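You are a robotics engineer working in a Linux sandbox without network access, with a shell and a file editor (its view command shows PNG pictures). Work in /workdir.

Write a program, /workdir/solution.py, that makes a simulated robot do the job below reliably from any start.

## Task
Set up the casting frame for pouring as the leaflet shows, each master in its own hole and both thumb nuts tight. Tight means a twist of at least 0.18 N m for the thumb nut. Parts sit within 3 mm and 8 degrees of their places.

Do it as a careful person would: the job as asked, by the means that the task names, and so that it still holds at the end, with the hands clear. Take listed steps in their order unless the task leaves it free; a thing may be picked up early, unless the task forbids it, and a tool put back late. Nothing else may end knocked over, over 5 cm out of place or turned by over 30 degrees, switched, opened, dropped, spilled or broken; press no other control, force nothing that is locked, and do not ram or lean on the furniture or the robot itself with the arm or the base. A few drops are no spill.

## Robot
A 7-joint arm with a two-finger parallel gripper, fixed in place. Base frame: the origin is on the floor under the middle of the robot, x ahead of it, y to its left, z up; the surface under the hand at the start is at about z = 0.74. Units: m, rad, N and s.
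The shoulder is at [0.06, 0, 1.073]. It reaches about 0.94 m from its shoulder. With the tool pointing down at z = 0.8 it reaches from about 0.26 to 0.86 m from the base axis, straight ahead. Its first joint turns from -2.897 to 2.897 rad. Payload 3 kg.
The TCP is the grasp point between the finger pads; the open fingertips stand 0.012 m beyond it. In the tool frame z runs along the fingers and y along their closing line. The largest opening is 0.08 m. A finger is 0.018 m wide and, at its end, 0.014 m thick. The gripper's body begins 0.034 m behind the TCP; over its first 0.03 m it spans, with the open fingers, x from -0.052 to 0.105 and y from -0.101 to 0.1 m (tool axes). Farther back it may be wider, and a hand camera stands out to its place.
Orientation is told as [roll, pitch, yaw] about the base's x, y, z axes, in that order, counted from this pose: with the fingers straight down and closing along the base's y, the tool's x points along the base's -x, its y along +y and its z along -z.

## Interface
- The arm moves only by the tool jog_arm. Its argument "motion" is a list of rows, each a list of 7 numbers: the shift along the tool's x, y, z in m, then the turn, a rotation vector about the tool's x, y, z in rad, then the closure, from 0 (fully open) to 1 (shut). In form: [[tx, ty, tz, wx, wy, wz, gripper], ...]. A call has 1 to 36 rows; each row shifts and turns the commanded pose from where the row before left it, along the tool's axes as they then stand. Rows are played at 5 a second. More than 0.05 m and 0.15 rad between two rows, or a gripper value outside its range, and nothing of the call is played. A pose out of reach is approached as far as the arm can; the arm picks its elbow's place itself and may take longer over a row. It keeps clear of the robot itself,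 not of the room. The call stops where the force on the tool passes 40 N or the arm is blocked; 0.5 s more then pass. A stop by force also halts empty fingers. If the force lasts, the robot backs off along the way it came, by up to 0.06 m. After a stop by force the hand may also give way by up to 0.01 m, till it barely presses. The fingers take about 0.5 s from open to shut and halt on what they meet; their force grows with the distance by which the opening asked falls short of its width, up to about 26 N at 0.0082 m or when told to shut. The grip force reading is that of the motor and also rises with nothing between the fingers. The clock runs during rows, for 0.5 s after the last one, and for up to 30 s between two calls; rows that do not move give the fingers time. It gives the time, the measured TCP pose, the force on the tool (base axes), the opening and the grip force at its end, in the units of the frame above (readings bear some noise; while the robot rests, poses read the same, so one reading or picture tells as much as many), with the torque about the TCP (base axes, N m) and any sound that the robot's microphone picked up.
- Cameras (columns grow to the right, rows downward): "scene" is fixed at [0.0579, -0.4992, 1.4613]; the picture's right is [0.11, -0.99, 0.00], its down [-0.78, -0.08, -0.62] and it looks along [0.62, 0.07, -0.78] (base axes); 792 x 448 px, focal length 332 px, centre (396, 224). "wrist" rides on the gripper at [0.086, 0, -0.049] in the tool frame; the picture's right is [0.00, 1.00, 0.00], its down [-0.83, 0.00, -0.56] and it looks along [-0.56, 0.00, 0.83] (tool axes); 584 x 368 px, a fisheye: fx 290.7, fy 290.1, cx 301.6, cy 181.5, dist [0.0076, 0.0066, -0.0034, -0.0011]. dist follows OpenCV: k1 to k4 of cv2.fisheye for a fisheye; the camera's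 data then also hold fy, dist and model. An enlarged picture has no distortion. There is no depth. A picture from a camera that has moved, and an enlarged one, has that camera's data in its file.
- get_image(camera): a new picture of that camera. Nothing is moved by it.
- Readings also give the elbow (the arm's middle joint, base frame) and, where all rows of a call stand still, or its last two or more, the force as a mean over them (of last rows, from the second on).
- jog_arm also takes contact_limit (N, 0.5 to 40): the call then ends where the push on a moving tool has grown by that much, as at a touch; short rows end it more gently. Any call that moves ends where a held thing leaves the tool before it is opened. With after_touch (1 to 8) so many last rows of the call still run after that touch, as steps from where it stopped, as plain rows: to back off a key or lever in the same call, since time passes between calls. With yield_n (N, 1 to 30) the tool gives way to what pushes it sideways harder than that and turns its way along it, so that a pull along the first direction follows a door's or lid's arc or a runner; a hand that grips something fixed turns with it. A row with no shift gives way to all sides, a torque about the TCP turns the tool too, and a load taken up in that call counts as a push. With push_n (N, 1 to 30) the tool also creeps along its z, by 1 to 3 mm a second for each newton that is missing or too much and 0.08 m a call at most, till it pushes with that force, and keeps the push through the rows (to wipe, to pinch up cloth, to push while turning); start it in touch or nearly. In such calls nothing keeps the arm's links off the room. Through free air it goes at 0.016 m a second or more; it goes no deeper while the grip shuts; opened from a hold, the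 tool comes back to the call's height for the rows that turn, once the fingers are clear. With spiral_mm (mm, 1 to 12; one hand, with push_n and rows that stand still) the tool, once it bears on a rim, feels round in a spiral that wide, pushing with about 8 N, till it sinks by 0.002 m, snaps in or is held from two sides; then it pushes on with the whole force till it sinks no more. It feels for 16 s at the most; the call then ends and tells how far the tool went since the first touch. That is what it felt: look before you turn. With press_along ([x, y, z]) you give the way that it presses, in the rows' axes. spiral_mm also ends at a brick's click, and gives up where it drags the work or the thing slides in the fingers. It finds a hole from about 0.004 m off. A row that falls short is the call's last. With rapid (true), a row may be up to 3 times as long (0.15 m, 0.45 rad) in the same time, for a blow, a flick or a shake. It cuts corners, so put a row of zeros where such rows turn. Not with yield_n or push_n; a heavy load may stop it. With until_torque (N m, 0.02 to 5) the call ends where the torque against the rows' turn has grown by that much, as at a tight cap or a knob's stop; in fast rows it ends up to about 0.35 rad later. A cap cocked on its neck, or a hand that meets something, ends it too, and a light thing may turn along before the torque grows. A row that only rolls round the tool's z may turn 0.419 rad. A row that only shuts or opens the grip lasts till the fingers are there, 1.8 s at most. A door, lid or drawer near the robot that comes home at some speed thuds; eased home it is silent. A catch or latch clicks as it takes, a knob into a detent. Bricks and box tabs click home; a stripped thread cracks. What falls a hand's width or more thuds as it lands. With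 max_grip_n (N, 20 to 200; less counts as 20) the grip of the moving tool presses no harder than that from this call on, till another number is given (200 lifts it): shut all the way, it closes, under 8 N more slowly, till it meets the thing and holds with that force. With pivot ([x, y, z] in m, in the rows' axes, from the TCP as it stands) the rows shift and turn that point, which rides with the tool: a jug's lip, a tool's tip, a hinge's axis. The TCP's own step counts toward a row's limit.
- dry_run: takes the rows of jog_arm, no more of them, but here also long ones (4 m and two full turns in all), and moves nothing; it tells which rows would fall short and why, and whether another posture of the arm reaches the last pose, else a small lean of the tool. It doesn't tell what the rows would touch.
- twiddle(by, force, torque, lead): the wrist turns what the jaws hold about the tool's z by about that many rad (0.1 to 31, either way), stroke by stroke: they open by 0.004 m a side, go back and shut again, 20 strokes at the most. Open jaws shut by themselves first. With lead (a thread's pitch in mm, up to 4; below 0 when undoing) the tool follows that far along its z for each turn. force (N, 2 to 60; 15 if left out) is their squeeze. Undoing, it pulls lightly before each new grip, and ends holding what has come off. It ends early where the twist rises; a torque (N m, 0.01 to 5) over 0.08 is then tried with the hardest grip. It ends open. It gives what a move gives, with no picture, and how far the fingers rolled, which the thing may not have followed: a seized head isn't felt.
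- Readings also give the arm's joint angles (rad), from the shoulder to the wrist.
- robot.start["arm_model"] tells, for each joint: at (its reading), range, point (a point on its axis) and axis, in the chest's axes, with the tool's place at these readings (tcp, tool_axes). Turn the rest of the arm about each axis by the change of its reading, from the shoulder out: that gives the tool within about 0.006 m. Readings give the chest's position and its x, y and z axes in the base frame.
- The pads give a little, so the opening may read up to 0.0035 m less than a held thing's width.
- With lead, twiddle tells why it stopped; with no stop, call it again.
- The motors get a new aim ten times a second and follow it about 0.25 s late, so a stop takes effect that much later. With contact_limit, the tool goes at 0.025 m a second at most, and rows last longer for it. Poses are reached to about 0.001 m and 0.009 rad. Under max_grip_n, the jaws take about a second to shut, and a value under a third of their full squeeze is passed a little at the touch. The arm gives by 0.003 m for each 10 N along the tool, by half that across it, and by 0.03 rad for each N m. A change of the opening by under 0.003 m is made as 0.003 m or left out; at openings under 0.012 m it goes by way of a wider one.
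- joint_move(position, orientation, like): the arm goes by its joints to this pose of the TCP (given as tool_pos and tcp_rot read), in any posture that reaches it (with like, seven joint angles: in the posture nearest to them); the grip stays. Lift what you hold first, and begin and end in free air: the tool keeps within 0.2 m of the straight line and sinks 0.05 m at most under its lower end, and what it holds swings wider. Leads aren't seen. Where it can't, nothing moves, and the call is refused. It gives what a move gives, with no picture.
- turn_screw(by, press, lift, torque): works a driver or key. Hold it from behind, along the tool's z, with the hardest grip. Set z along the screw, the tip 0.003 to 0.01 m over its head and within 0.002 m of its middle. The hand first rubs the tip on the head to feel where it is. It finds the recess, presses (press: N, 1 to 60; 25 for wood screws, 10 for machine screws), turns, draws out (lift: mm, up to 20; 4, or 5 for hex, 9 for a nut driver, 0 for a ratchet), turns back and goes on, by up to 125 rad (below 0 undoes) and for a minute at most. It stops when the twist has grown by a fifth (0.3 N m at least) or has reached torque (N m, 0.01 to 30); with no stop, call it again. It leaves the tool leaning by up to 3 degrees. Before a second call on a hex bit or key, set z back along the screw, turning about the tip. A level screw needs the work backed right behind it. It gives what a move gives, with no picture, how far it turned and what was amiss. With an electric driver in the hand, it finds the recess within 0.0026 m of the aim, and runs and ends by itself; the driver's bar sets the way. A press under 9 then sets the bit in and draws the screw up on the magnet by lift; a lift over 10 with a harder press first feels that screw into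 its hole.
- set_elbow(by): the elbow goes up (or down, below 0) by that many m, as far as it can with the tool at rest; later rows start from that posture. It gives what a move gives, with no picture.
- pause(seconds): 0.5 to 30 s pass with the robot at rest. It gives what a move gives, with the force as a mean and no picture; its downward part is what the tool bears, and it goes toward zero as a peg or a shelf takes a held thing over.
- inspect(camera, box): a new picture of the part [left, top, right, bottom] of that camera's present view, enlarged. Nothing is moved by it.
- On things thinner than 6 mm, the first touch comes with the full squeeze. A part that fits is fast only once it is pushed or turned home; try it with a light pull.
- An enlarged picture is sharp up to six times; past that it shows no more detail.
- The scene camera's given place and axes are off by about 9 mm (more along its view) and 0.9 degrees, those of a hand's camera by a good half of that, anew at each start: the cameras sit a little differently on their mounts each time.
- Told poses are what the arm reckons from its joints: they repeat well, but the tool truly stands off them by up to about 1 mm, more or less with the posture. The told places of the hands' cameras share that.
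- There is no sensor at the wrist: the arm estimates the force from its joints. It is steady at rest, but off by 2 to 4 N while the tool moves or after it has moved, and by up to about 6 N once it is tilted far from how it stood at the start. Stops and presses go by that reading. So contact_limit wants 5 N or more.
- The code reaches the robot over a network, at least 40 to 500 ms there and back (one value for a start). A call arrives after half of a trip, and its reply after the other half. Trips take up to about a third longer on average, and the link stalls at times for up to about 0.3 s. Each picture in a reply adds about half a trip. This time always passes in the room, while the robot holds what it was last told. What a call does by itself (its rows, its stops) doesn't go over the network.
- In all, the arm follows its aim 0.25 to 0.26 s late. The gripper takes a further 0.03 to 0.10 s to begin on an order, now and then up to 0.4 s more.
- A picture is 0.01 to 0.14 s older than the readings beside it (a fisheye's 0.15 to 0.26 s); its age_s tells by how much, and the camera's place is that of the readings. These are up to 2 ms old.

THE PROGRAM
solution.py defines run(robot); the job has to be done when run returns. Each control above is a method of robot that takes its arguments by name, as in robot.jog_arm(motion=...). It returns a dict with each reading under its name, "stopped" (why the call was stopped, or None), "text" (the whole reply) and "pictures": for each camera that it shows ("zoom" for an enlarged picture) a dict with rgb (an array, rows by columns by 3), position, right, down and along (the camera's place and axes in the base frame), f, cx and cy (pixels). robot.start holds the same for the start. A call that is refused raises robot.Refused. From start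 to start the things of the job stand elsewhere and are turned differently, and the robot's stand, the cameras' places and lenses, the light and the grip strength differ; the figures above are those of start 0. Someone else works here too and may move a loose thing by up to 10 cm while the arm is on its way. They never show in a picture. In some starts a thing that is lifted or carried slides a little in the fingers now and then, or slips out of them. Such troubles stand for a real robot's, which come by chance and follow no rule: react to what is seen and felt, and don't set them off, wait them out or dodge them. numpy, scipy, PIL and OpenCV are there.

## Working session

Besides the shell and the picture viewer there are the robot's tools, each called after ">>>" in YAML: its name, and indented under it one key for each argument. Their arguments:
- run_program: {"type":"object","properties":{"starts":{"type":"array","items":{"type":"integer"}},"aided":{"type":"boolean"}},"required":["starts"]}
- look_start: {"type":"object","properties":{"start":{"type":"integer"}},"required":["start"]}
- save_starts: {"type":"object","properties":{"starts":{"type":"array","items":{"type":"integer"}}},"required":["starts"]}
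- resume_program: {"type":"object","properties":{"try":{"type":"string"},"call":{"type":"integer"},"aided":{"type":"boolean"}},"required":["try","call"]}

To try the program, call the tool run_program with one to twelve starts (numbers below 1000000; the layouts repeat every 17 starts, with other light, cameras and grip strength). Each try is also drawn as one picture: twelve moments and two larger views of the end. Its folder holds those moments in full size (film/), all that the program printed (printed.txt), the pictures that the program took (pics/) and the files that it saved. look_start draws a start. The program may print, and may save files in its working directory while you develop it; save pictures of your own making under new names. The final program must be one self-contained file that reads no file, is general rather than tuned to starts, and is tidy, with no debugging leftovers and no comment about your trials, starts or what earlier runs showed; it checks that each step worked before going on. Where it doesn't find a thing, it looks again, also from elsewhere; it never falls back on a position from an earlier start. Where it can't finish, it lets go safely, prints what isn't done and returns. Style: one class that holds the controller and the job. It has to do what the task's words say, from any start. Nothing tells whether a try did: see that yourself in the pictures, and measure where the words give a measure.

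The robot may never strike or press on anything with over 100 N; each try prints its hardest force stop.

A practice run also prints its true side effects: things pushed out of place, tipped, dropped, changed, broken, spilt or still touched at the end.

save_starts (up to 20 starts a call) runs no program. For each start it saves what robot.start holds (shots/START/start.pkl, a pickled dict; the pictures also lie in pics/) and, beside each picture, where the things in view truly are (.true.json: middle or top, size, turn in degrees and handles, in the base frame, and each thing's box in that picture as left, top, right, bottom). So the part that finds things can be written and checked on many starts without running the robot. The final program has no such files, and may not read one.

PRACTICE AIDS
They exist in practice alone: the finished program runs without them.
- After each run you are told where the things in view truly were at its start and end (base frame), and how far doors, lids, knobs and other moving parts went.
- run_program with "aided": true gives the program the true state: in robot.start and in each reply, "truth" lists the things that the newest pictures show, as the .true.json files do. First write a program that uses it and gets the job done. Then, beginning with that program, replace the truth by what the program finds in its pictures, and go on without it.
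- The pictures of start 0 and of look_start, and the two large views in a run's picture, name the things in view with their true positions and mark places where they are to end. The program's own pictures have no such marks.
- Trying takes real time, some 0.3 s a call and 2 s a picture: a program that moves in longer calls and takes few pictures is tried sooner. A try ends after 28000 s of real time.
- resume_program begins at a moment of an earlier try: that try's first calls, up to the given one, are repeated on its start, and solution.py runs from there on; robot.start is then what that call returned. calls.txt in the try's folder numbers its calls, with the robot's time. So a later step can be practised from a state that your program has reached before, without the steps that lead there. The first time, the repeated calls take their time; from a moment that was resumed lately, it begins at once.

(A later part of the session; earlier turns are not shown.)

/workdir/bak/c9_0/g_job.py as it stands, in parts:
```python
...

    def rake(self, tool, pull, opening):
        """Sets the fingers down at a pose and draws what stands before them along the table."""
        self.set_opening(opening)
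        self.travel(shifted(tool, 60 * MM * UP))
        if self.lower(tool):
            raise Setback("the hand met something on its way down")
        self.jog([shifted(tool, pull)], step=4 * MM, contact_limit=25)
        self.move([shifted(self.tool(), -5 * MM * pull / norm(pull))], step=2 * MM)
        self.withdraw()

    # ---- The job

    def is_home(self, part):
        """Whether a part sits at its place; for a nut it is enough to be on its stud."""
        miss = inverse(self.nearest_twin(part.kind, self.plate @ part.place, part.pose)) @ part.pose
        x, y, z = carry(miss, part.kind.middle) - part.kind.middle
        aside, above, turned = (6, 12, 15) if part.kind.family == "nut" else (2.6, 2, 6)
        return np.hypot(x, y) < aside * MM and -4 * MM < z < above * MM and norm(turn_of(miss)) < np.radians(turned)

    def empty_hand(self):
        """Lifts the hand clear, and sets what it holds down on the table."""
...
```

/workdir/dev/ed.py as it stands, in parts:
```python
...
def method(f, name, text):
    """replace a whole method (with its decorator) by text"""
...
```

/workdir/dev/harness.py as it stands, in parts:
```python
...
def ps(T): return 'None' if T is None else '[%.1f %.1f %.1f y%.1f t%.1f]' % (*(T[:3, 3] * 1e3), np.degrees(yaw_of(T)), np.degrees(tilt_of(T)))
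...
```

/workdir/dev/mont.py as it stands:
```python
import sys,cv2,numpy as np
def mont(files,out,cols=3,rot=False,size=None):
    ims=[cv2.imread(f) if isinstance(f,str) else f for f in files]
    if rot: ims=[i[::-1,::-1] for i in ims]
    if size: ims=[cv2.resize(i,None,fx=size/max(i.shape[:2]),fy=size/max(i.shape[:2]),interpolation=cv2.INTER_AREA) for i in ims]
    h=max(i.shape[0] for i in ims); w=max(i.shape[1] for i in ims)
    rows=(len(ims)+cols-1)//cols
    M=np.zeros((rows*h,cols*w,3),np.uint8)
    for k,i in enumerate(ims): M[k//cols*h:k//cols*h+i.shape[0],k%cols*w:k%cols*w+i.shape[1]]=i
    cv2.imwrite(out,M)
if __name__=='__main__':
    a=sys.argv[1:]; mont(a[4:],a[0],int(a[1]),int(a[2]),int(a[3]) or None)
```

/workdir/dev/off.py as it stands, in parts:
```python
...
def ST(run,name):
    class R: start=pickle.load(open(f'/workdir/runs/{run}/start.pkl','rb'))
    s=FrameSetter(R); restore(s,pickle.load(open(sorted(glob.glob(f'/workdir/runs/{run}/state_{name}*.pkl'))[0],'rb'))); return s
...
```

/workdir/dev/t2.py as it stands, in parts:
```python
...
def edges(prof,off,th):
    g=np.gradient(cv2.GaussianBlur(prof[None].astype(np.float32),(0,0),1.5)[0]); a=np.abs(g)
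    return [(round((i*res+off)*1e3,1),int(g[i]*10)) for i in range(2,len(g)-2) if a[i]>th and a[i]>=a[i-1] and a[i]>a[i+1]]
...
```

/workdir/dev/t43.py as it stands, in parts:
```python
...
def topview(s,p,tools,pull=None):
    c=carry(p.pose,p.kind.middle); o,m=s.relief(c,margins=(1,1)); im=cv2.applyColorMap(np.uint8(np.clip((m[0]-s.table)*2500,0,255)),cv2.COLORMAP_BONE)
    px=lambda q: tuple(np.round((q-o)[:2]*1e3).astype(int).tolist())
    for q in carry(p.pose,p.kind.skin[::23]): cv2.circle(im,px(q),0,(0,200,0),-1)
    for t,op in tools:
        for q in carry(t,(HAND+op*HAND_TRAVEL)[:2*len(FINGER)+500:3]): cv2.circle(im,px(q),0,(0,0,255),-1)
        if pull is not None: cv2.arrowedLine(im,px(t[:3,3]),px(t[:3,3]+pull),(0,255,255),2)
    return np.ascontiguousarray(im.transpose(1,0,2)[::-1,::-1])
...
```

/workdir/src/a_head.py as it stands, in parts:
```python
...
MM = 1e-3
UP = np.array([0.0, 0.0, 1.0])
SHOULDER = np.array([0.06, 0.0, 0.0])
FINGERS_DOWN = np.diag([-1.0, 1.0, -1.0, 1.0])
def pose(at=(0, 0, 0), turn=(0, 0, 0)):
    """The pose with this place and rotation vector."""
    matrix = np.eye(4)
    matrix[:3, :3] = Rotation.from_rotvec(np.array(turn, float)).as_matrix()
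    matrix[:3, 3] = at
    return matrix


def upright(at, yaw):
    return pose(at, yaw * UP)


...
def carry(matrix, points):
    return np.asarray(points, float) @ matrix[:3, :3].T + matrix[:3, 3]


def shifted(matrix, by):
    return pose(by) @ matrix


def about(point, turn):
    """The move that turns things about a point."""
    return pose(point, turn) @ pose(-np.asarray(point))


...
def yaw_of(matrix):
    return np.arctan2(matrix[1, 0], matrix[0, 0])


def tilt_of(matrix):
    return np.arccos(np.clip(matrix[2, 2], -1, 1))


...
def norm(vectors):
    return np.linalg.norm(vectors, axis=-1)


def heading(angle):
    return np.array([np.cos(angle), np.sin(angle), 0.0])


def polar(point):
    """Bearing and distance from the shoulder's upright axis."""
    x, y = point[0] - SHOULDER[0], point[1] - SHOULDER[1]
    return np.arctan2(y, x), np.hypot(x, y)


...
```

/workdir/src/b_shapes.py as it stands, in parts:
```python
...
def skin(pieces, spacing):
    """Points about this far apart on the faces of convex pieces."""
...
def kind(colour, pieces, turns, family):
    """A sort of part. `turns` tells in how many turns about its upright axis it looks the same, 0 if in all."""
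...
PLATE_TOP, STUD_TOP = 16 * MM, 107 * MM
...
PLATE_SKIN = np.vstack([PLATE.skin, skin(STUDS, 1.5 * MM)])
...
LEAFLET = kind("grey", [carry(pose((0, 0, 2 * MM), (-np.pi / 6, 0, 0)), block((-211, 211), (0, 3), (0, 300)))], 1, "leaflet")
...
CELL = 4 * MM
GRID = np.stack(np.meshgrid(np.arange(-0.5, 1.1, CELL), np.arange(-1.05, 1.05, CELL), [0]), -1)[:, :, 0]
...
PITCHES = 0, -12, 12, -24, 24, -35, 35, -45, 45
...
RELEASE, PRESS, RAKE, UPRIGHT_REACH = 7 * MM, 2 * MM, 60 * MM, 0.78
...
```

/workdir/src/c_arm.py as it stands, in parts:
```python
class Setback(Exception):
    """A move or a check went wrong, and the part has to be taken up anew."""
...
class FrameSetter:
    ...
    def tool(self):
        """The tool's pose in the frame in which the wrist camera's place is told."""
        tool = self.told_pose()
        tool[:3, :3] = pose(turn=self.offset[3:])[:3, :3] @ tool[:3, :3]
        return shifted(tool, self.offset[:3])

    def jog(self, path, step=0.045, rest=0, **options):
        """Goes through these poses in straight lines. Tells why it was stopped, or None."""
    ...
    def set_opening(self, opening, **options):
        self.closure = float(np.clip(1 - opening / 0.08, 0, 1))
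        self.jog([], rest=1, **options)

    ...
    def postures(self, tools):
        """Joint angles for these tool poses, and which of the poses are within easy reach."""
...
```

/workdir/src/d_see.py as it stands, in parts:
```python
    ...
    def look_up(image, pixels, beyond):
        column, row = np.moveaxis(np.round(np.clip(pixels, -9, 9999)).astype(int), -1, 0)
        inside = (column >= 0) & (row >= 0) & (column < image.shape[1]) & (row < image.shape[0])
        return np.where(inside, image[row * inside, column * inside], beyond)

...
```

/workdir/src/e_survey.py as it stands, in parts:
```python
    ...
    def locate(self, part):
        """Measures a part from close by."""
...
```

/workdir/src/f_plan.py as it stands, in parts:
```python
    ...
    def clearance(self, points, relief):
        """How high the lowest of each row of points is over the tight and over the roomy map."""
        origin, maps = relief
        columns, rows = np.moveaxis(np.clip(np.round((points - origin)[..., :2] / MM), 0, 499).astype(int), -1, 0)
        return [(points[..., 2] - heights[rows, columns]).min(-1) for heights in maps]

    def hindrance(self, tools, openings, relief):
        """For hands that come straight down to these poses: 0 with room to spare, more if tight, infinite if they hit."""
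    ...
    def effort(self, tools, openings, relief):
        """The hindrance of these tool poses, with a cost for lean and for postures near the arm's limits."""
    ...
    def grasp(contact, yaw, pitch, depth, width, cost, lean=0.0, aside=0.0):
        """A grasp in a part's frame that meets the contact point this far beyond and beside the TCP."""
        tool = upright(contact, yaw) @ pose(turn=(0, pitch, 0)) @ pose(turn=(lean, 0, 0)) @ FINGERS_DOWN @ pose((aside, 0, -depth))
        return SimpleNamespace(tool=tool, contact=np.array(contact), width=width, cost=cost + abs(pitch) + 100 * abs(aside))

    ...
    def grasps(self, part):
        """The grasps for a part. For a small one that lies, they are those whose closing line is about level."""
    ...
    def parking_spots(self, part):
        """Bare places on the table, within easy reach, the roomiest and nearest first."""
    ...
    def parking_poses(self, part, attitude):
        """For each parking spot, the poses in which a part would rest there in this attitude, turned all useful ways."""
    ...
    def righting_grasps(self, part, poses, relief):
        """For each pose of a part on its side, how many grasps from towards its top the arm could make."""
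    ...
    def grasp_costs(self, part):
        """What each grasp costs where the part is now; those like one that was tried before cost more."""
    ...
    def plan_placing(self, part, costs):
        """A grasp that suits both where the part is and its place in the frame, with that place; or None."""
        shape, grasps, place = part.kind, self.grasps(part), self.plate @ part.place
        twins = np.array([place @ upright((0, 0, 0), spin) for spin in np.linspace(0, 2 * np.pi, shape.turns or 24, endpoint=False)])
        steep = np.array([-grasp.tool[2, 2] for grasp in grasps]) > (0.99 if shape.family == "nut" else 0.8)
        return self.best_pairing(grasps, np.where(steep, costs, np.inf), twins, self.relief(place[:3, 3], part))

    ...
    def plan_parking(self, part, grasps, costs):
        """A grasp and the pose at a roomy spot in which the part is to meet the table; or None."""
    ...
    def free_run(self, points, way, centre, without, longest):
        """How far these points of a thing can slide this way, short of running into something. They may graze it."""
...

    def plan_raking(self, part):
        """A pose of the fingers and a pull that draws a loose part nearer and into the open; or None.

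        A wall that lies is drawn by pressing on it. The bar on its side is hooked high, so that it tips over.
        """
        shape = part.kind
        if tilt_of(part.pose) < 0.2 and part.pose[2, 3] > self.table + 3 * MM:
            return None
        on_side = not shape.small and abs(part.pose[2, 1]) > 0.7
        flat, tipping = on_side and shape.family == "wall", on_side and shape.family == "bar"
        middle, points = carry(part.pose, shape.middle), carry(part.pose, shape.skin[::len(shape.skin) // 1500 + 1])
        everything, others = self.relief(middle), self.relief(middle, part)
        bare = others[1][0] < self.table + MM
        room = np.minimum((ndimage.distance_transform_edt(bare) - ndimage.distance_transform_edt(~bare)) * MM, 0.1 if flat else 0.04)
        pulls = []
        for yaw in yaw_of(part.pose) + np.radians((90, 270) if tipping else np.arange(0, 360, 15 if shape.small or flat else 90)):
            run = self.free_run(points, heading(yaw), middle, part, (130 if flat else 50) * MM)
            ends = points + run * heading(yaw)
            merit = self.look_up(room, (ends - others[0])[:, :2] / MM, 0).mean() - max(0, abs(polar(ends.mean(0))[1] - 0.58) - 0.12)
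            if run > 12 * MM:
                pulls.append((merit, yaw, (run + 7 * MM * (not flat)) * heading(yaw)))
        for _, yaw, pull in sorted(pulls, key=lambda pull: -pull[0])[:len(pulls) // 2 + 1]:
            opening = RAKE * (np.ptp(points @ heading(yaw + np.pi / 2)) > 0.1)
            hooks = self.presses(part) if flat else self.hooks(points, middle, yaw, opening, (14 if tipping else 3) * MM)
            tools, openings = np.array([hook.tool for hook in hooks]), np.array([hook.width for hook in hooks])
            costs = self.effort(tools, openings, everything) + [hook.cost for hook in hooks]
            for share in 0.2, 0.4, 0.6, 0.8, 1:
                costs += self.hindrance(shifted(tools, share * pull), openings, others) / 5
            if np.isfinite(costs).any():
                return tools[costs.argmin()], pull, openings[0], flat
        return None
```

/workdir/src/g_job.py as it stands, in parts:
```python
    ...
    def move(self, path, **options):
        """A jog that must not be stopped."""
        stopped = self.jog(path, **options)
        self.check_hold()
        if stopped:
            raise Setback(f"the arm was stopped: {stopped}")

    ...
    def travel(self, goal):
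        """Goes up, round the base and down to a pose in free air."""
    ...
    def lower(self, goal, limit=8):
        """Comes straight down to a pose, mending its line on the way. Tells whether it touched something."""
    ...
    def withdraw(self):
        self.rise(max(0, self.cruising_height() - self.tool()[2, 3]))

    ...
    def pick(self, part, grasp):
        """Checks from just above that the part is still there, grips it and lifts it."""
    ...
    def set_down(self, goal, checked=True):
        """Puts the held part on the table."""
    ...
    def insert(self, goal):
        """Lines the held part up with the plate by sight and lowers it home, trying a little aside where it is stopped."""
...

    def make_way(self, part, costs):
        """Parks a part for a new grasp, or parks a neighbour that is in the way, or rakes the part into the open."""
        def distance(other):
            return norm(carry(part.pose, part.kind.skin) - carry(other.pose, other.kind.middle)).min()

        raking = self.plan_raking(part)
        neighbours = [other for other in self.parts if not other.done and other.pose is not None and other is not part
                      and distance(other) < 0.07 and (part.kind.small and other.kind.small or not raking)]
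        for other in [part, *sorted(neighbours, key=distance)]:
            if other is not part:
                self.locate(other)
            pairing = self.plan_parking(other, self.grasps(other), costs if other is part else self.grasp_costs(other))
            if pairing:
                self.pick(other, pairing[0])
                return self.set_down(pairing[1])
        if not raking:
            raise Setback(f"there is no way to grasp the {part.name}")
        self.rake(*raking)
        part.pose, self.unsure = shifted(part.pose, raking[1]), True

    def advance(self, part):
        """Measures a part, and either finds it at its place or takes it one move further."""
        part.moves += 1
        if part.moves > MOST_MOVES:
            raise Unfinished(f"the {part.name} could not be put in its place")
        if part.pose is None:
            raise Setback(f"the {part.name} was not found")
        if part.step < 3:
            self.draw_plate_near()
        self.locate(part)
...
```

View /workdir/m.png

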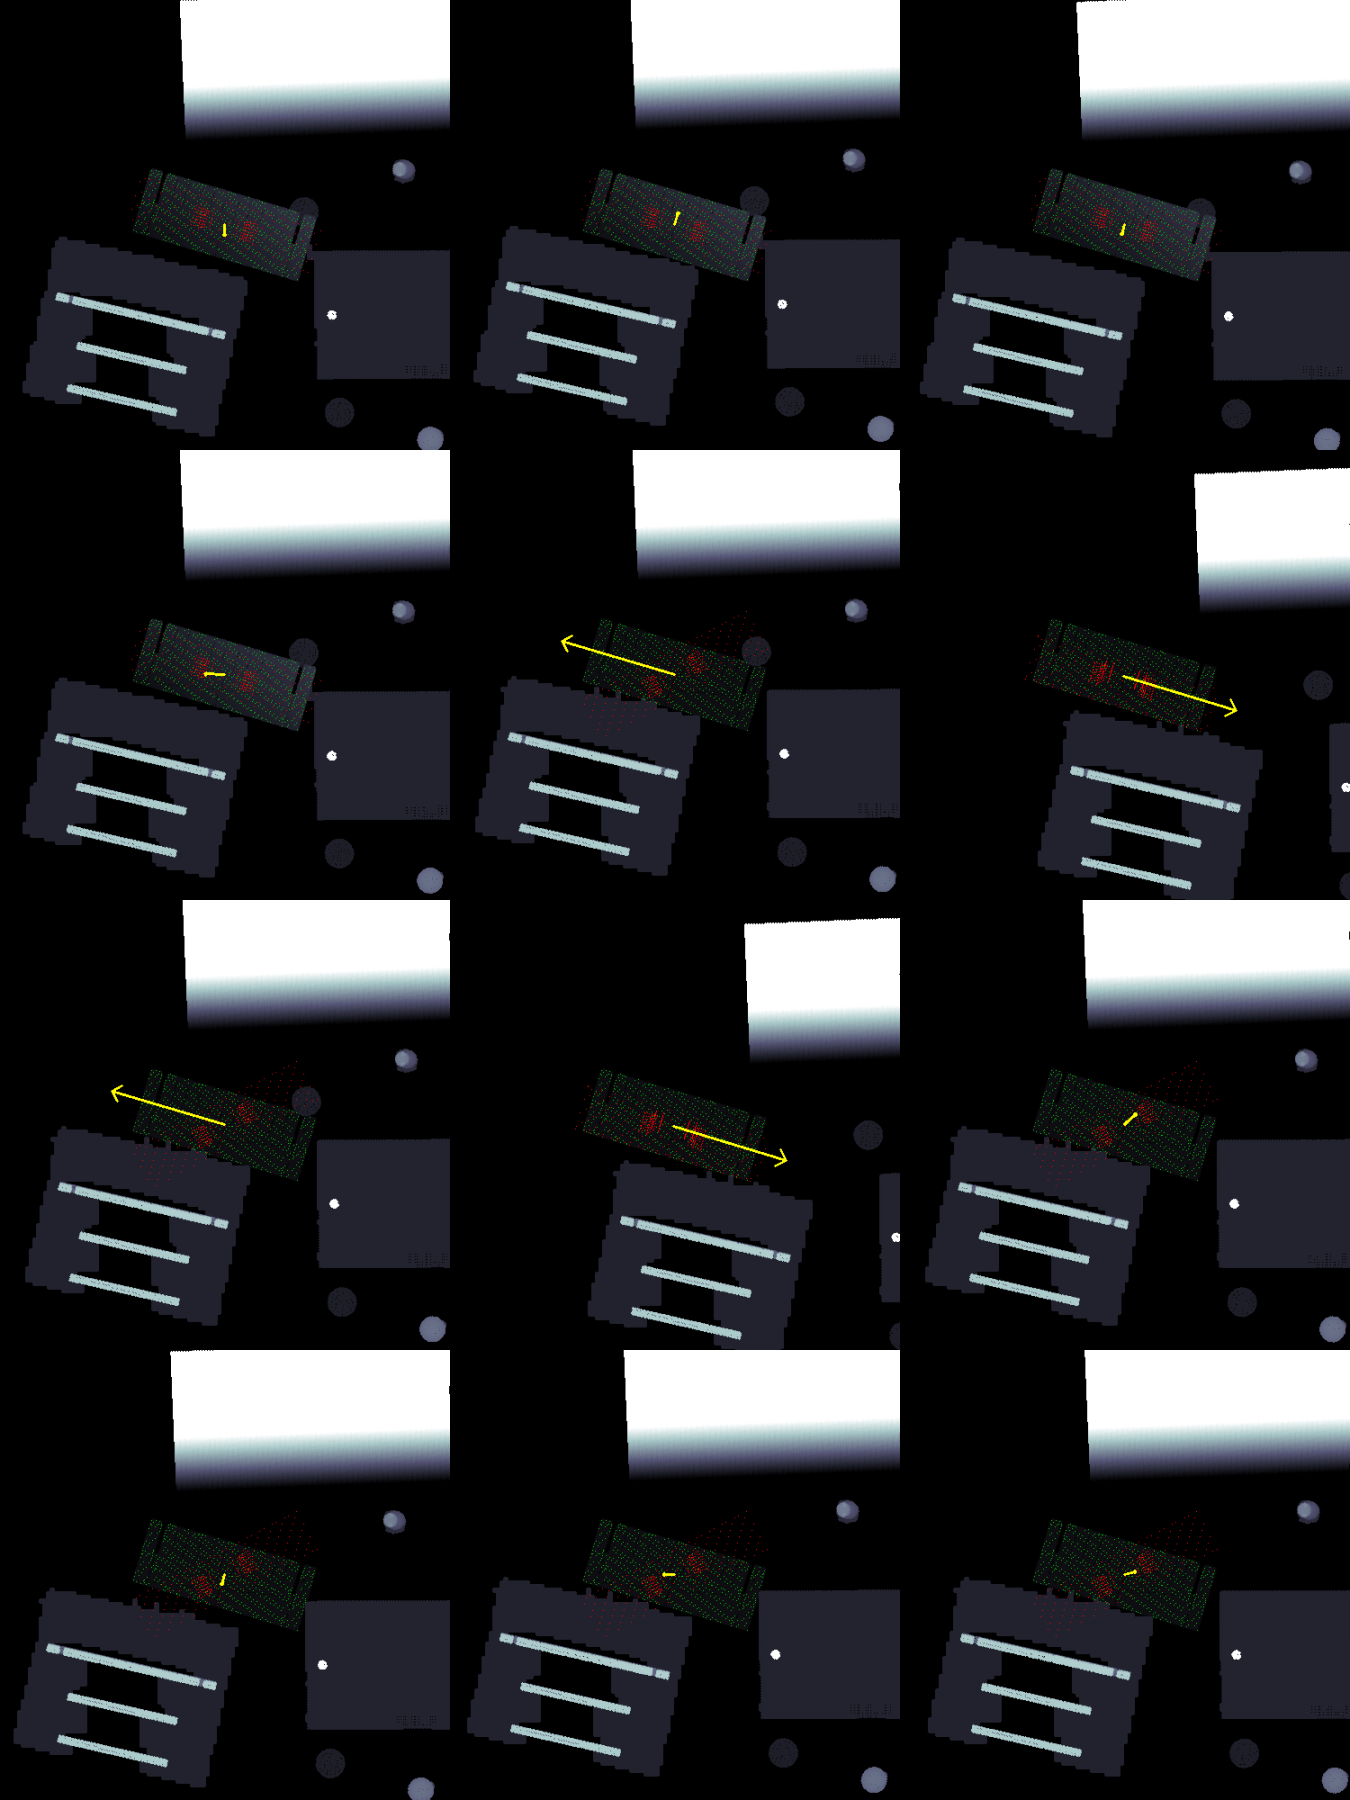

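```bash
cd /workdir; python3 - <<'E'
import sys; sys.path.insert(0,'/workdir/dev'); from ed import *
method('f_plan.py','relief','''
    def relief(self, centre, without=None, margins=(2, 6), size=500):
        """Height maps in mm cells of all that stands around a point, widened by a tight and by a roomy margin."""
        origin = np.r_[centre[:2] - size / 2 * MM, 0]
        heights = np.full((size, size), self.table, np.float32)
        if self.raised is not None:
            cells = (origin[:2] + np.stack(np.meshgrid(np.arange(size), np.arange(size)), -1) * MM - GRID[0, 0, :2]) / CELL
            heights += PLATE_TOP * self.look_up(self.raised, cells, 0)
        things = [(part.pose, part.kind.skin) for part in self.parts if part is not without and part is not self.held]
        for placed, points in [*things, (self.plate, PLATE_SKIN), (self.leaflet, LEAFLET.skin)]:
            if placed is not None:
                points = carry(placed, points)
                cells = np.round((points - origin)[:, :2] / MM).astype(int)
                inside = ((cells >= 0) & (cells < size)).all(1)
                np.maximum.at(heights, (cells[inside, 1], cells[inside, 0]), points[inside, 2].astype(np.float32))
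        return origin, [cv2.dilate(heights, cv2.getStructuringElement(cv2.MORPH_ELLIPSE, (2 * margin + 1,) * 2))
                        for margin in margins]
''')
sub('f_plan.py','/ MM), 0, 499)','/ MM), 0, len(maps[0]) - 1)')
method('f_plan.py','presses','')
method('f_plan.py','plan_raking','''
    def plan_raking(self, part):
        """A pose behind a loose part, the pull that draws it nearer and into the open, and the fingers' opening; or None.

        The bar on its side is hooked high, so that it tips over.
        """
        shape = part.kind
        if tilt_of(part.pose) < 0.2 and part.pose[2, 3] > self.table + 3 * MM:
            return None
        tipping = shape.family == "bar" and abs(part.pose[2, 1]) > 0.7
        middle, points = carry(part.pose, shape.middle), carry(part.pose, shape.skin[::len(shape.skin) // 1500 + 1])
        everything, others = self.relief(middle), self.relief(middle, part)
        bare = others[1][0] < self.table + MM
        room = np.minimum((ndimage.distance_transform_edt(bare) - ndimage.distance_transform_edt(~bare)) * MM, 0.04)
        pulls = []
        for yaw in yaw_of(part.pose) + np.radians((90, 270) if tipping else np.arange(0, 360, 15 if shape.small else 90)):
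            run = self.free_run(points, heading(yaw), middle, part, 50 * MM)
            ends = points + run * heading(yaw)
            merit = self.look_up(room, (ends - others[0])[:, :2] / MM, 0).mean() - max(0, abs(polar(ends.mean(0))[1] - 0.58) - 0.12)
            if run > 12 * MM:
                pulls.append((merit, yaw, (run + 7 * MM) * heading(yaw)))
        for _, yaw, pull in sorted(pulls, key=lambda pull: -pull[0])[:len(pulls) // 2 + 1]:
            opening = RAKE * (np.ptp(points @ heading(yaw + np.pi / 2)) > 0.1)
            hooks = self.hooks(points, middle, yaw, opening, (14 if tipping else 3) * MM)
            tools, openings = np.array([hook.tool for hook in hooks]), np.full(len(hooks), opening)
            costs = self.effort(tools, openings, everything) + [hook.cost for hook in hooks]
            for share in 0.2, 0.4, 0.6, 0.8, 1:
                costs += self.hindrance(shifted(tools, share * pull), openings, others) / 5
            if np.isfinite(costs).any():
                return tools[costs.argmin()], pull, opening
        return None

    def sliding_route(self, part):
        """The shifts, in steps of a centimetre, by which a wall that lies gets to where it can be grasped by its edges."""
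        shape, middle = part.kind, carry(part.pose, part.kind.middle)
        flat = (upright((*middle[:2], self.table + 3 * MM), yaw_of(part.pose))
                @ pose(turn=(np.sign(part.pose[2, 1]) * np.pi / 2, 0, 0)) @ pose(-shape.middle))
        shifts = np.stack(np.meshgrid(*[np.arange(-30, 31) * 10 * MM] * 2, [0]), -1)[:, :, 0]
        relief = self.relief(middle, part, margins=(2, 12), size=900)
        overlap = (self.clearance((carry(flat, shape.skin[::47]) + shifts[:, :, None])[..., None, :], relief)[0] < -MM).mean(-1)
        distance = norm((middle + shifts - SHOULDER)[..., :2])
        tolls = np.where(overlap < overlap[30, 30] + 0.015, 1 + 100 * overlap + 100 * np.maximum(0, distance - 0.75), np.inf)
        totals = np.where(norm(shifts) < MM, 0, np.inf)
        for _ in range(70):
            totals = np.minimum(totals, ndimage.minimum_filter(totals, 3) + tolls)
        ends = np.isfinite(totals) & (overlap == 0) & (norm(shifts) > 15 * MM) & (np.abs(distance - 0.57) < 0.18)
        ends &= self.look_up(cv2.dilate(self.bare, np.ones((19, 19))), (middle + shifts - GRID[0, 0])[..., :2] / CELL, 0) > 0
        tools = np.array([flat @ grasp.tool for grasp in self.grasps(part) if (flat @ grasp.tool)[2, 2] < -0.99])
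        wide = relief[0], relief[1][1:] * 2
        for cell in np.argwhere(ends)[np.argsort(totals[ends])]:
            if np.isfinite(self.hindrance(shifted(tools, shifts[tuple(cell)]), np.full(len(tools), 0.08), wide)).sum() >= 4:
                route, totals = [], np.pad(totals, 1, constant_values=np.inf)
                while totals[tuple(cell + 1)] > 0:
                    route.append(shifts[tuple(cell)])
                    cell = cell + np.unravel_index(totals[cell[0]:cell[0] + 3, cell[1]:cell[1] + 3].argmin(), (3, 3)) - 1
                return route[::-1]
        return []

    def plan_dragging(self, part):
        """A pose of the parted fingertips over a wall that lies, and the shifts along which they are to slide it; or None."""
        shape, route = part.kind, self.sliding_route(part)
        middle = carry(part.pose, shape.middle)
        choices = product((0, -0.4 * shape.radius, 0.4 * shape.radius), (6 * MM, 10 * MM, 14 * MM), np.arange(8) * np.pi / 4, np.radians(PITCHES[:5]))
        presses = [self.grasp(middle + x * part.pose[:3, 0] + lift * UP, yaw_of(part.pose) + yaw, pitch, 12 * MM, RAKE / 2,
                              30 * abs(x) + 20 * lift + 0.3 * abs(np.cos(yaw))) for x, lift, yaw, pitch in choices]
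        tools, openings = np.array([press.tool for press in presses]), np.full(len(presses), RAKE / 2)
        costs = self.effort(tools, openings, self.relief(middle)) + [press.cost for press in presses]
        others = self.relief(middle, part, size=900)
        for count in range(2, len(route) + 2, 2):
            further = costs + self.effort(shifted(tools, route[:count][-1]), openings, others) / len(route)
            if not np.isfinite(further).any():
                route = route[:count - 2]
                break
            costs = further
        return (tools[costs.argmin()], route) if route else None
''')
method('g_job.py','rake','''
    def rake(self, tool, pull, opening):
        """Sets the fingers down at a pose and draws what stands before them along the table."""
        self.set_opening(opening)
        self.travel(shifted(tool, 60 * MM * UP))
        if self.lower(tool):
            raise Setback("the hand met something on its way down")
        self.jog([shifted(tool, pull)], step=4 * MM, contact_limit=25)
        self.move([shifted(self.tool(), -5 * MM * pull / norm(pull))], step=2 * MM)
        self.withdraw()

    def drag(self, tool, route):
        """Presses the fingertips on what lies under this pose and slides it along the table."""
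        self.set_opening(RAKE / 2)
        self.travel(shifted(tool, 60 * MM * UP))
        if not self.lower(tool):
            self.jog([shifted(tool, -15 * MM * UP)], step=MM, contact_limit=6)
        self.jog([shifted(self.tool(), shift) for shift in route], step=5 * MM, push_n=10, press_along=(-tool[2, :3]).tolist())
        self.withdraw()
''')
method('g_job.py','make_way','''
    def make_way(self, part, costs):
        """Parks a part for a new grasp, or parks a neighbour that is in the way, or draws the part into the open."""
        def distance(other):
            return norm(carry(part.pose, part.kind.skin) - carry(other.pose, other.kind.middle)).min()

        if self.park(part, costs):
            return
        flat = part.kind.family == "wall" and abs(part.pose[2, 1]) > 0.7
        drawing = self.plan_dragging(part) if flat else self.plan_raking(part)
        neighbours = [other for other in self.parts if not other.done and other.pose is not None and other is not part
                      and distance(other) < 0.07 and (part.kind.small and other.kind.small or not drawing)]
        for other in sorted(neighbours, key=distance):
            self.locate(other)
            if self.park(other, self.grasp_costs(other)):
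                return
        if not drawing:
            raise Setback(f"there is no way to grasp the {part.name}")
        (self.drag if flat else self.rake)(*drawing)
        part.pose, self.unsure = shifted(part.pose, drawing[1][-1] if flat else drawing[1]), True

    def park(self, part, costs):
        """Takes a part to a roomy spot. Tells whether there was a way to."""
        pairing = self.plan_parking(part, self.grasps(part), costs)
        if pairing:
            self.pick(part, pairing[0])
            self.set_down(pairing[1])
        return bool(pairing)
''')
E
cd dev; cat > t51.py <<'E'
from t43 import *
def chain_(s,p,ims):
    for k in range(4):
        t0=time.time(); costs=s.grasp_costs(p); r=s.plan_parking(p,s.grasps(p),costs)
        if r:
            print('park',r[0].contact*1e3,ps(r[1]),ps(r[1]@r[0].tool@FINGERS_DOWN),'%.0fs'%(time.time()-t0)); ims.append(topview(s,p,[(p.pose@r[0].tool,r[0].width)]))
            p.pose=r[1]; costs=s.grasp_costs(p); r=s.plan_placing(p,costs); print('place',r and (r[0].contact*1e3,ps(p.pose@r[0].tool@FINGERS_DOWN),ps(r[0].tool@FINGERS_DOWN)))
            if not r:
                r=s.plan_parking(p,s.grasps(p),costs); print('park2',r and (r[0].contact*1e3,ps(p.pose@r[0].tool@FINGERS_DOWN),ps(r[0].tool@FINGERS_DOWN),ps(r[1])))
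            break
        r=s.plan_dragging(p); print('drag',r and (ps(r[0]@FINGERS_DOWN),np.round(np.array(r[1])[::3,:2]*1e3).tolist(),r[1][-1]),'%.0fs'%(time.time()-t0))
        ims.append(topview(s,p,[(shifted(r[0],q),0.03) for q in r[1][::8]] if r else [],r and r[1][-1]*0))
        if not r: break
        p.pose=shifted(p.pose,r[1][-1])
if __name__=='__main__':
  ims=[]
  for st in ('0088_plan','0125_plan','0156_plan'):
    s=ST('021_start5',st); chain_(s,s.parts[8],ims)
  mont(ims,'../m.png',3,False,450)
E
python3 t51.py
```

```text
drag None 1s
drag None 1s
drag None 1s
```

View /workdir/m.png

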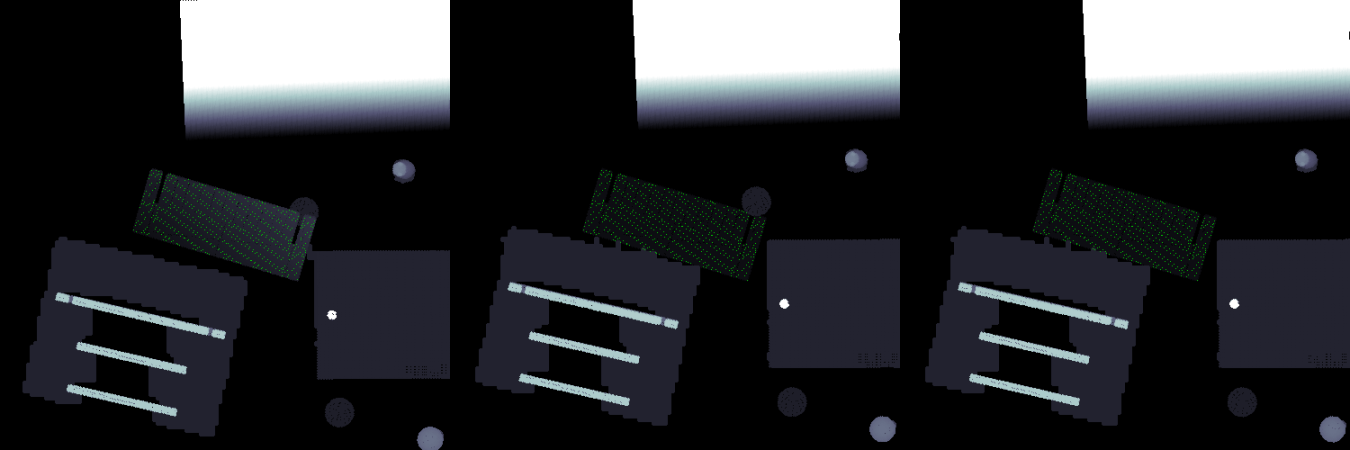

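```bash
cd /workdir; python3 - <<'E'
import sys; sys.path.insert(0,'/workdir/dev'); from ed import *
sub('f_plan.py','(np.abs(distance - 0.57) < 0.18)','(np.abs(distance - 0.58) < 0.2)')
sub('f_plan.py','margins=(2, 12), size=900','margins=(2, 9), size=900')
sub('f_plan.py','if np.isfinite(self.hindrance(shifted(tools, shifts[tuple(cell)]), np.full(len(tools), 0.08), wide)).sum() >= 4:','if np.isfinite(self.effort(shifted(tools, shifts[tuple(cell)]), np.full(len(tools), 0.08), wide)).sum() >= 3:')
E
cd dev; python3 t51.py
```

```text
drag None 1s
drag None 1s
drag None 1s
```

View /workdir/m.png

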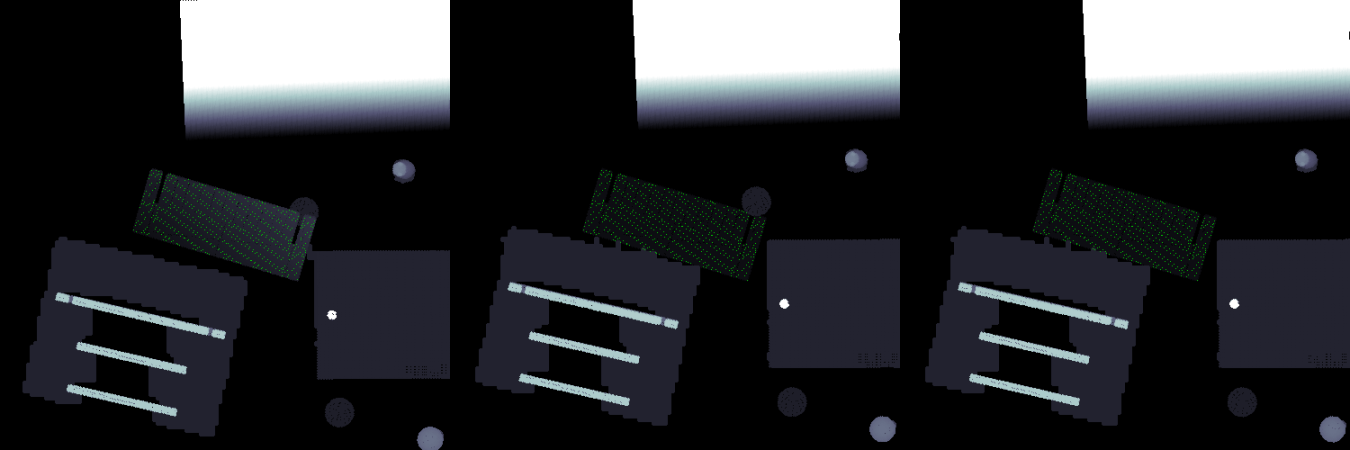

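```bash
cd /workdir/dev; cat > t52.py <<'E'
from off import *
s=ST('021_start5','0156_plan'); part=s.parts[8]; self=s
shape, middle = part.kind, carry(part.pose, part.kind.middle)
flat = (upright((*middle[:2], self.table + 3 * MM), yaw_of(part.pose)) @ pose(turn=(np.sign(part.pose[2, 1]) * np.pi / 2, 0, 0)) @ pose(-shape.middle))
print(flat,part.pose)
shifts = np.stack(np.meshgrid(*[np.arange(-30, 31) * 10 * MM] * 2, [0]), -1)[:, :, 0]
relief = self.relief(middle, part, margins=(2, 9), size=900)
overlap = (self.clearance((carry(flat, shape.skin[::47]) + shifts[:, :, None])[..., None, :], relief)[0] < -MM).mean(-1)
np.set_printoptions(linewidth=250)
print(np.round(overlap[26:48,26:42]*100).astype(int))
tools = np.array([flat @ grasp.tool for grasp in self.grasps(part) if (flat @ grasp.tool)[2, 2] < -0.99])
for rel in relief,(relief[0],relief[1][1:]*2):
  print(np.array([[np.isfinite(self.hindrance(shifted(tools, shifts[i,j]), np.full(len(tools), 0.08), rel)).sum() for j in range(26,42)] for i in range(26,48)]))
print(np.array([[self.postures(shifted(tools, shifts[i,j]))[1].sum() for j in range(26,42)] for i in range(26,48,2)]))
E
python3 t52.py
```

```text
[[ 0.29 -0.    0.96  0.71]
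 [ 0.96  0.   -0.29  0.25]
 [ 0.    1.    0.    0.74]
 [ 0.    0.    0.    1.  ]] [[ 0.29 -0.    0.96  0.71]
 [ 0.96  0.   -0.29  0.25]
 [-0.    1.    0.    0.74]
 [ 0.    0.    0.    1.  ]]
[[34 31 20 10  9  6  5  2  1  0  2  7 13 22 34 49]
 [33 26 16  7  4  3  3  1  1  0  1  5 11 19 30 43]
 [32 25 17  5  2  1  1  0  0  0  1  5 10 17 27 39]
 [32 24 15  5  0  0  0  0  0  0  1  4  9 15 24 36]
 [33 25 18  8  1  0  0  0  0  0  0  2  7 14 21 32]
 [41 28 21 10  4  0  0  0  0  0  0  2  6 12 19 29]
 [46 33 26 15  4  0  0  0  0  0  0  1  5  9 16 26]
 [52 38 28 17  9  0  0  0  0  0  0  0  3  7 13 23]
 [57 45 35 23 10  2  0  0  0  0  0  0  2  6 12 20]
 [63 50 37 28 14  5  0  0  0  0  0  0  1  5 10 18]
 [68 55 42 31 17  7  1  0  0  0  0  0  1  3  8 15]
 [74 61 44 32 20  8  1  0  0  0  0  0  0  2  6 13]
 [76 64 49 36 23  8  4  0  0  0  0  0  0  2  6 11]
 [76 66 51 38 27 13  4  0  0  0  0  0  0  1  4  9]
 [77 65 52 39 28 17  5  2  0  0  0  0  0  0  3  7]
 [73 64 52 40 28 17  6  1  0  0  0  0  0  0  2  7]
 [71 61 50 40 29 19  8  2  0  0  0  0  0  0  2  5]
 [71 59 51 40 29 20 11  3  0  0  0  0  0  0  1  3]
 [69 58 49 39 29 21 12  3  1  0  0  0  0  0  0  1]
 [63 56 47 39 30 21 13  4  0  0  0  0  0  0  0  0]
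 [58 54 45 37 29 21 14  5  1  0  0  0  0  0  0  0]
 [55 53 42 36 28 21 15  6  1  0  0  0  0  0  0  0]]
[[ 0  2  0  0  4  8  4  0  0  0  0  0  0  0  0  0]
 [ 0  0  0  0  0  6  4  0  0  0  0  0  0  0  0  0]
 [ 0  0  0  0  0  0  4  0  0  0  0  0  0  0  0  0]
 [ 0  0  0  0  0  0  4  0  0  0  0  0  0  0  0  0]
 [ 0  0  0  0  0  0  4  0  0  0  0  0  0  0  0  0]
 [ 0  0  0  0  0  0  0  0  0  0  0  0  0  0  0  0]
 [ 0  0  0  0  0  0  0  0  0  0  0  0  0  0  0  0]
 [ 0  0  0  0  0  0  0  0  0  0  0  0  0  0  0  0]
 [ 0  0  0  0  0  0  0  0  0  0  0  0  0  0  0  0]
 [ 0  0  0  0  0  0  0  0  0  0  0  0  0  0  0  0]
 [ 0  0  0  0  0  0  0  0  0  0  0  0  0  0  0  0]
 [ 0  0  0  0  0  0  0  0  0  0  0  0  0  0  0  0]
 [ 0  0  0  0  0  0  0  0  2  0  0  0  0  0  0  0]
 [ 0  0  0  0  0  0  0  0  4  2  2  2  2  2  2  2]
 [ 0  0  0  0  0  0  0  0  4  4  4  4  4  4  4  4]
 [ 0  0  0  0  0  0  0  0  4  6  4  4  4  4  4  4]
 [ 0  0  0  0  0  0  0  0  0  8  6  6  6  6  6  6]
 [ 0  0  0  0  0  0  0  0  0  8  8  8  8  8  8  8]
 [ 0  0  0  0  0  0  0  0  0  8 10 10 10  8  8  8]
 [ 0  0  0  0  0  0  0  0  0  6 10 10 10 10 10 10]
 [ 0  0  0  0  0  0  0  0  0  4 10 10 10 10 10 10]
 [ 0  0  0  0  0  0  2  2  2  4 10 10 10 10 10 10]]
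[[ 0  2  0  0  2  2  4  0  0  0  0  0  0  0  0  0]
 [ 0  0  0  0  0  0  4  0  0  0  0  0  0  0  0  0]
 [ 0  0  0  0  0  0  0  0  0  0  0  0  0  0  0  0]
 [ 0  0  0  0  0  0  0  0  0  0  0  0  0  0  0  0]
 [ 0  0  0  0  0  0  0  0  0  0  0  0  0  0  0  0]
 [ 0  0  0  0  0  0  0  0  0  0  0  0  0  0  0  0]
 [ 0  0  0  0  0  0  0  0  0  0  0  0  0  0  0  0]
 [ 0  0  0  0  0  0  0  0  0  0  0  0  0  0  0  0]
 [ 0  0  0  0  0  0  0  0  0  0  0  0  0  0  0  0]
 [ 0  0  0  0  0  0  0  0  0  0  0  0  0  0  0  0]
 [ 0  0  0  0  0  0  0  0  0  0  0  0  0  0  0  0]
 [ 0  0  0  0  0  0  0  0  0  0  0  0  0  0  0  0]
 [ 0  0  0  0  0  0  0  0  0  0  0  0  0  0  0  0]
 [ 0  0  0  0  0  0  0  0  0  2  2  2  2  2  2  2]
 [ 0  0  0  0  0  0  0  0  0  4  4  4  4  4  4  4]
 [ 0  0  0  0  0  0  0  0  0  6  4  4  4  4  4  4]
 [ 0  0  0  0  0  0  0  0  0  4  6  6  6  6  6  6]
 [ 0  0  0  0  0  0  0  0  0  2  8  8  8  8  8  8]
 [ 0  0  0  0  0  0  0  0  0  0 10 10 10  8  8  8]
 [ 0  0  0  0  0  0  0  0  0  0 10 10 10 10 10 10]
 [ 0  0  0  0  0  0  0  0  0  2  6 10 10 10 10 10]
 [ 0  0  0  0  0  0  2  2  2  4  4 10 10 10 10 10]]
[[10 10 10 10 10 10 10 10 10 10  9  7  5  2  0  0]
 [10 10 10 10 10 10 10 10  9  9  7  5  3  1  0  0]
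 [10 10 10 10 10 10  9  9  8  8  5  3  2  0  0  0]
 [10 10 10 10  9  9  8  8  7  6  4  2  1  0  0  0]
 [10  9  9  9  8  8  7  7  5  4  2  1  0  0  0  0]
 [ 8  8  8  7  7  7  6  5  3  2  1  0  0  0  0  0]
 [ 7  7  7  6  6  5  4  3  2  1  0  0  0  0  0  0]
 [ 6  6  5  5  5  4  3  2  2  1  0  0  0  0  0  0]
 [ 5  5  5  5  4  3  2  2  1  0  0  0  0  0  0  0]
 [ 5  5  5  4  3  2  2  1  0  0  0  0  0  0  0  0]
 [ 5  5  4  3  2  2  1  0  0  0  0  0  0  0  0  0]]
```

```bash
cd /workdir; python3 - <<'E'
import sys; sys.path.insert(0,'/workdir/dev'); from ed import *
sub('f_plan.py','margins=(2, 9), size=900','size=900')
sub('f_plan.py','''        wide = relief[0], relief[1][1:] * 2
        for cell in np.argwhere(ends)[np.argsort(totals[ends])]:
            if np.isfinite(self.effort(shifted(tools, shifts[tuple(cell)]), np.full(len(tools), 0.08), wide)).sum() >= 3:''','''        for maps, cell in product((self.relief(middle, part, (9, 9), 900), relief), np.argwhere(ends)[np.argsort(totals[ends])]):
            if np.isfinite(self.effort(shifted(tools, shifts[tuple(cell)]), np.full(len(tools), 0.08), maps)).sum() >= 3:''')
E
cd dev; python3 t51.py
```

```text
drag None 1s
drag None 1s
drag ('[748.7 239.7 765.3 y28.3 t0.0]', [[10.0, -10.0]], array([ 0.02, -0.01,  0.  ])) 1s
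park [-15.   0.  36.] [413.5 492.4 743.2 y73.3 t89.9] [443.7 467.6 753.7 y73.3 t0.1] 3s
place None
park2 (array([ 0.,  0., 36.]), '[448.0 482.0 753.7 y73.3 t0.1]', '[0.0 10.4 36.0 y0.0 t90.0]', '[305.4 592.9 743.2 y58.3 t89.9]')
```

View /workdir/m.png

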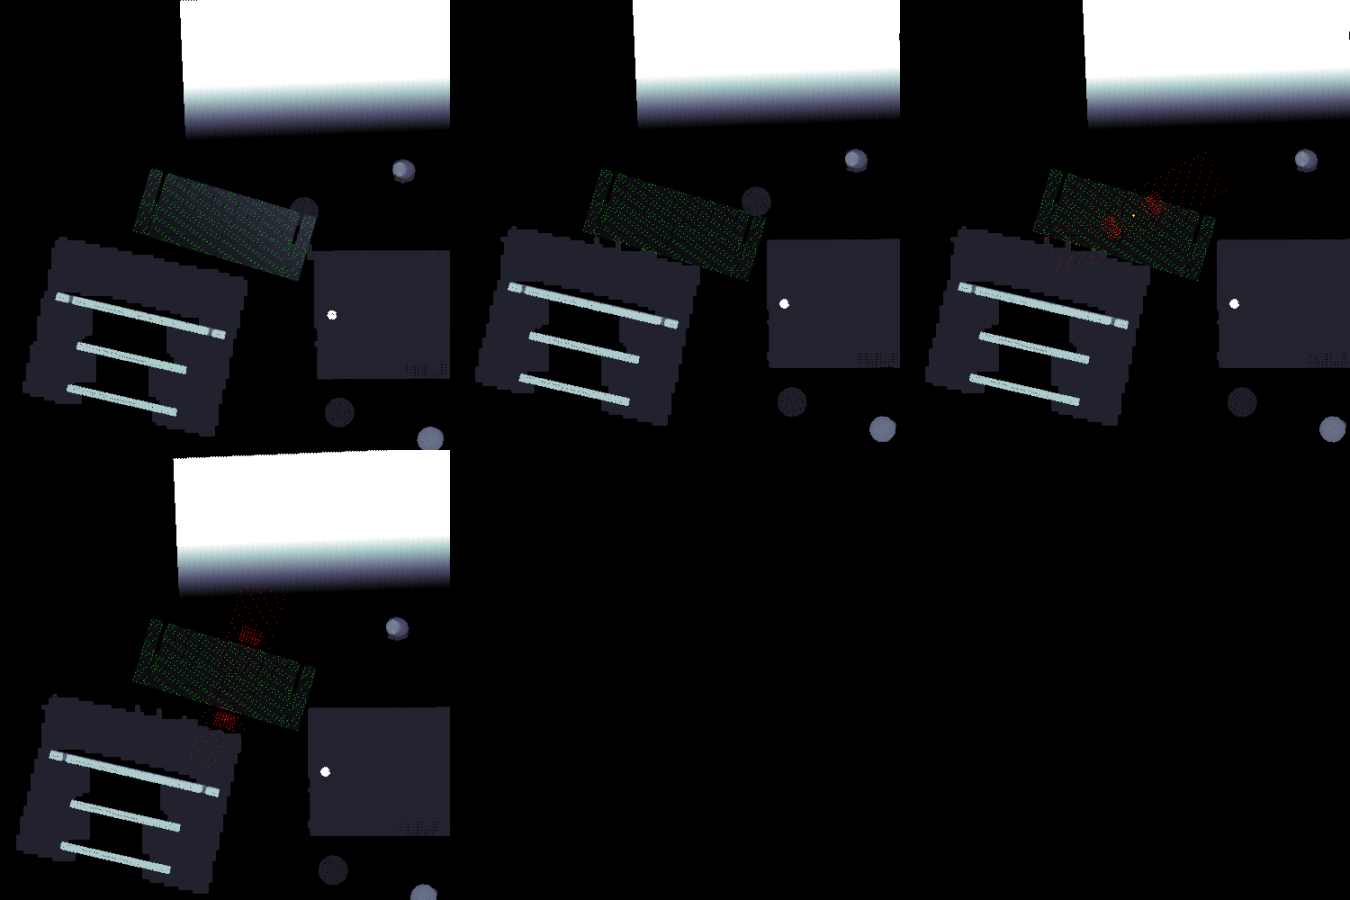

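```bash
cd /workdir/dev; cat > t52.py <<'E'
from off import *
s=ST('021_start5','0156_plan'); p=s.parts[8]; p.pose=shifted(p.pose,[0.02,-0.01,0])
print(np.array(s.robot.start['arm_model']['range']))
G=s.grasps(p); costs=s.grasp_costs(p); gs=[g for g,c in zip(G,costs) if np.isfinite(c)]; print([g.contact*1e3 for g in gs])
att=pose(turn=(0,np.pi/2,0))
print(np.array(s.parking_spots(p))*1e3)
for poses,rel in s.parking_poses(p,att):
    print(len(poses),poses[0][:3,3], [round(np.degrees(np.arctan2(q[1,1],q[0,1])-polar(q[:3,3])[0])) for q in poses])
    tools=np.array([q@g.tool for q in poses for g in gs]); 
    print('  hind',np.isfinite(s.hindrance(tools,np.full(len(tools),.08),rel)).sum(),'reach',s.postures(tools)[1].sum(),'effort',np.isfinite(s.effort(tools,np.full(len(tools),.08),rel)).sum(),len(tools))
    allp=np.array([about(poses[0][:3,3],y*UP)@poses[0] for y in np.arange(24)*np.pi/12])
    print('  counts',s.righting_grasps(p,allp,rel))
    tools=np.array([q@g.tool for q in allp for g in gs]); print('  horiz',np.isfinite(s.effort(tools,np.full(len(tools),.08),rel)).reshape(24,-1).sum(1), s.postures(tools)[1].reshape(24,-1).sum(1))
E
python3 t52.py
```

```text
[[-2.86  2.86]
 [-1.73  1.73]
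 [-2.86  2.86]
 [ 0.1   3.04]
 [-2.86  2.86]
 [-0.58  3.12]
 [-3.65  2.08]]
[array([ 0.,  0., 36.]), array([ 0.,  0., 36.]), array([-15.,   0.,  36.]), array([-15.,   0.,  36.]), array([-30.,   0.,  36.]), array([-30.,   0.,  36.])]
[[ 448.  482.    0.]
 [ 368.  478.    0.]
 [ 404.  550.    0.]
 [ 484.  554.    0.]
 [ 400. -442.    0.]
 [ 500. -502.    0.]
 [ 372. -518.    0.]
 [ 580. -494.    0.]]
2 [0.43 0.51 0.84] [-24, 21]
  hind 8 reach 0 effort 0 12
  counts [41 31 31 30 11  0  0  0  0  0  0  3 16 26 26 26 20  2  0  0  0  0  4 33]
  horiz [0 0 0 0 0 0 0 3 3 3 0 0 0 0 0 0 0 3 3 0 2 0 0 0] [0 0 0 0 0 0 0 3 3 3 0 0 0 0 0 0 0 3 6 6 6 6 0 0]
5 [0.33 0.48 0.84] [30, -30, -16, -1, 14]
  hind 20 reach 0 effort 0 30
  counts [47 34 26 13 13 13 24 30 25 25 25 25 25 19  7  0  0  0  8 39 44 45 43 47]
  horiz [0 0 3 3 3 3 3 1 0 0 0 0 0 1 4 4 4 4 3 3 0 0 0 0] [0 0 3 3 3 3 3 1 0 0 0 0 0 2 6 6 6 6 6 6 0 0 0 0]
4 [0.39 0.58 0.84] [-31, -16, -1, 14]
  hind 16 reach 0 effort 0 24
  counts [46 43 46 34  0  0  0  0  0  0  0  0  0 16 25 25 25  4  0  0  0  0  3 21]
  horiz [0 0 0 0 0 0 0 0 3 3 3 0 0 0 0 0 0 0 4 4 4 2 0 0] [0 0 0 0 0 0 0 0 3 3 3 0 0 0 0 0 0 0 6 6 6 6 0 0]
3 [0.47 0.59 0.84] [-25, -10, 4]
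  hind 12 reach 0 effort 0 18
  counts [41 42 35  0  0  0  0  0  0  0  0  0  0 10 32 33 28  2  0  3  2  4  0 31]
  horiz [0 0 0 0 0 0 0 0 3 3 0 0 0 0 0 0 0 0 0 0 0 0 0 0] [0 0 0 0 0 0 0 0 3 3 0 0 0 0 0 0 0 0 6 6 6 0 0 0]
6 [ 0.44 -0.44  0.84] [-40, -26, -11, 4, 19, 34]
  hind 24 reach 0 effort 0 36
  counts [40 46 46 47 46 33 13  5  0  0  0 13 20 22 21 19 21 22 11  0  0  0  0  7]
  horiz [0 0 0 0 0 0 0 3 3 3 2 2 0 0 0 0 0 0 4 4 4 4 4 4] [0 0 0 0 0 0 0 3 3 3 3 3 0 0 0 0 0 0 5 6 6 6 6 6]
3 [ 0.53 -0.49  0.84] [-29, -14, 1]
  hind 12 reach 0 effort 0 18
  counts [48 47 46 24  0  0  0  0  0  0  0  0  0 15 25 24 24  1  0  0  0  1  1 20]
  horiz [0 0 0 0 0 0 0 0 1 3 1 0 0 0 0 0 0 0 4 4 4 4 0 0] [0 0 0 0 0 0 0 0 3 3 1 0 0 0 0 0 0 0 6 6 6 6 0 0]
5 [ 0.41 -0.52  0.84] [-34, -19, -4, 11, 26]
  hind 20 reach 0 effort 0 30
  counts [45 45 45 44 31 10  0  0  0  0  0  0  8 25 25 25 25 15  0  0  0  0  0 23]
  horiz [0 0 0 0 0 0 0 1 3 3 3 0 0 0 0 0 0 0 4 4 4 4 4 0] [0 0 0 0 0 0 0 1 3 3 3 0 0 0 0 0 0 0 6 6 6 6 6 0]
3 [ 0.61 -0.48  0.84] [-34, -19, -4]
  hind 12 reach 0 effort 0 18
  counts [48 47 47  0  0  0  0  0  0  0  0  0  0  0 13 26 27 13  0  0  3  5  3  2]
  horiz [0 0 0 0 0 0 0 0 0 2 2 0 0 0 0 0 0 0 0 4 4 0 0 0] [0 0 0 0 0 0 0 0 0 3 3 0 0 0 0 0 0 0 0 6 6 0 0 0]
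```

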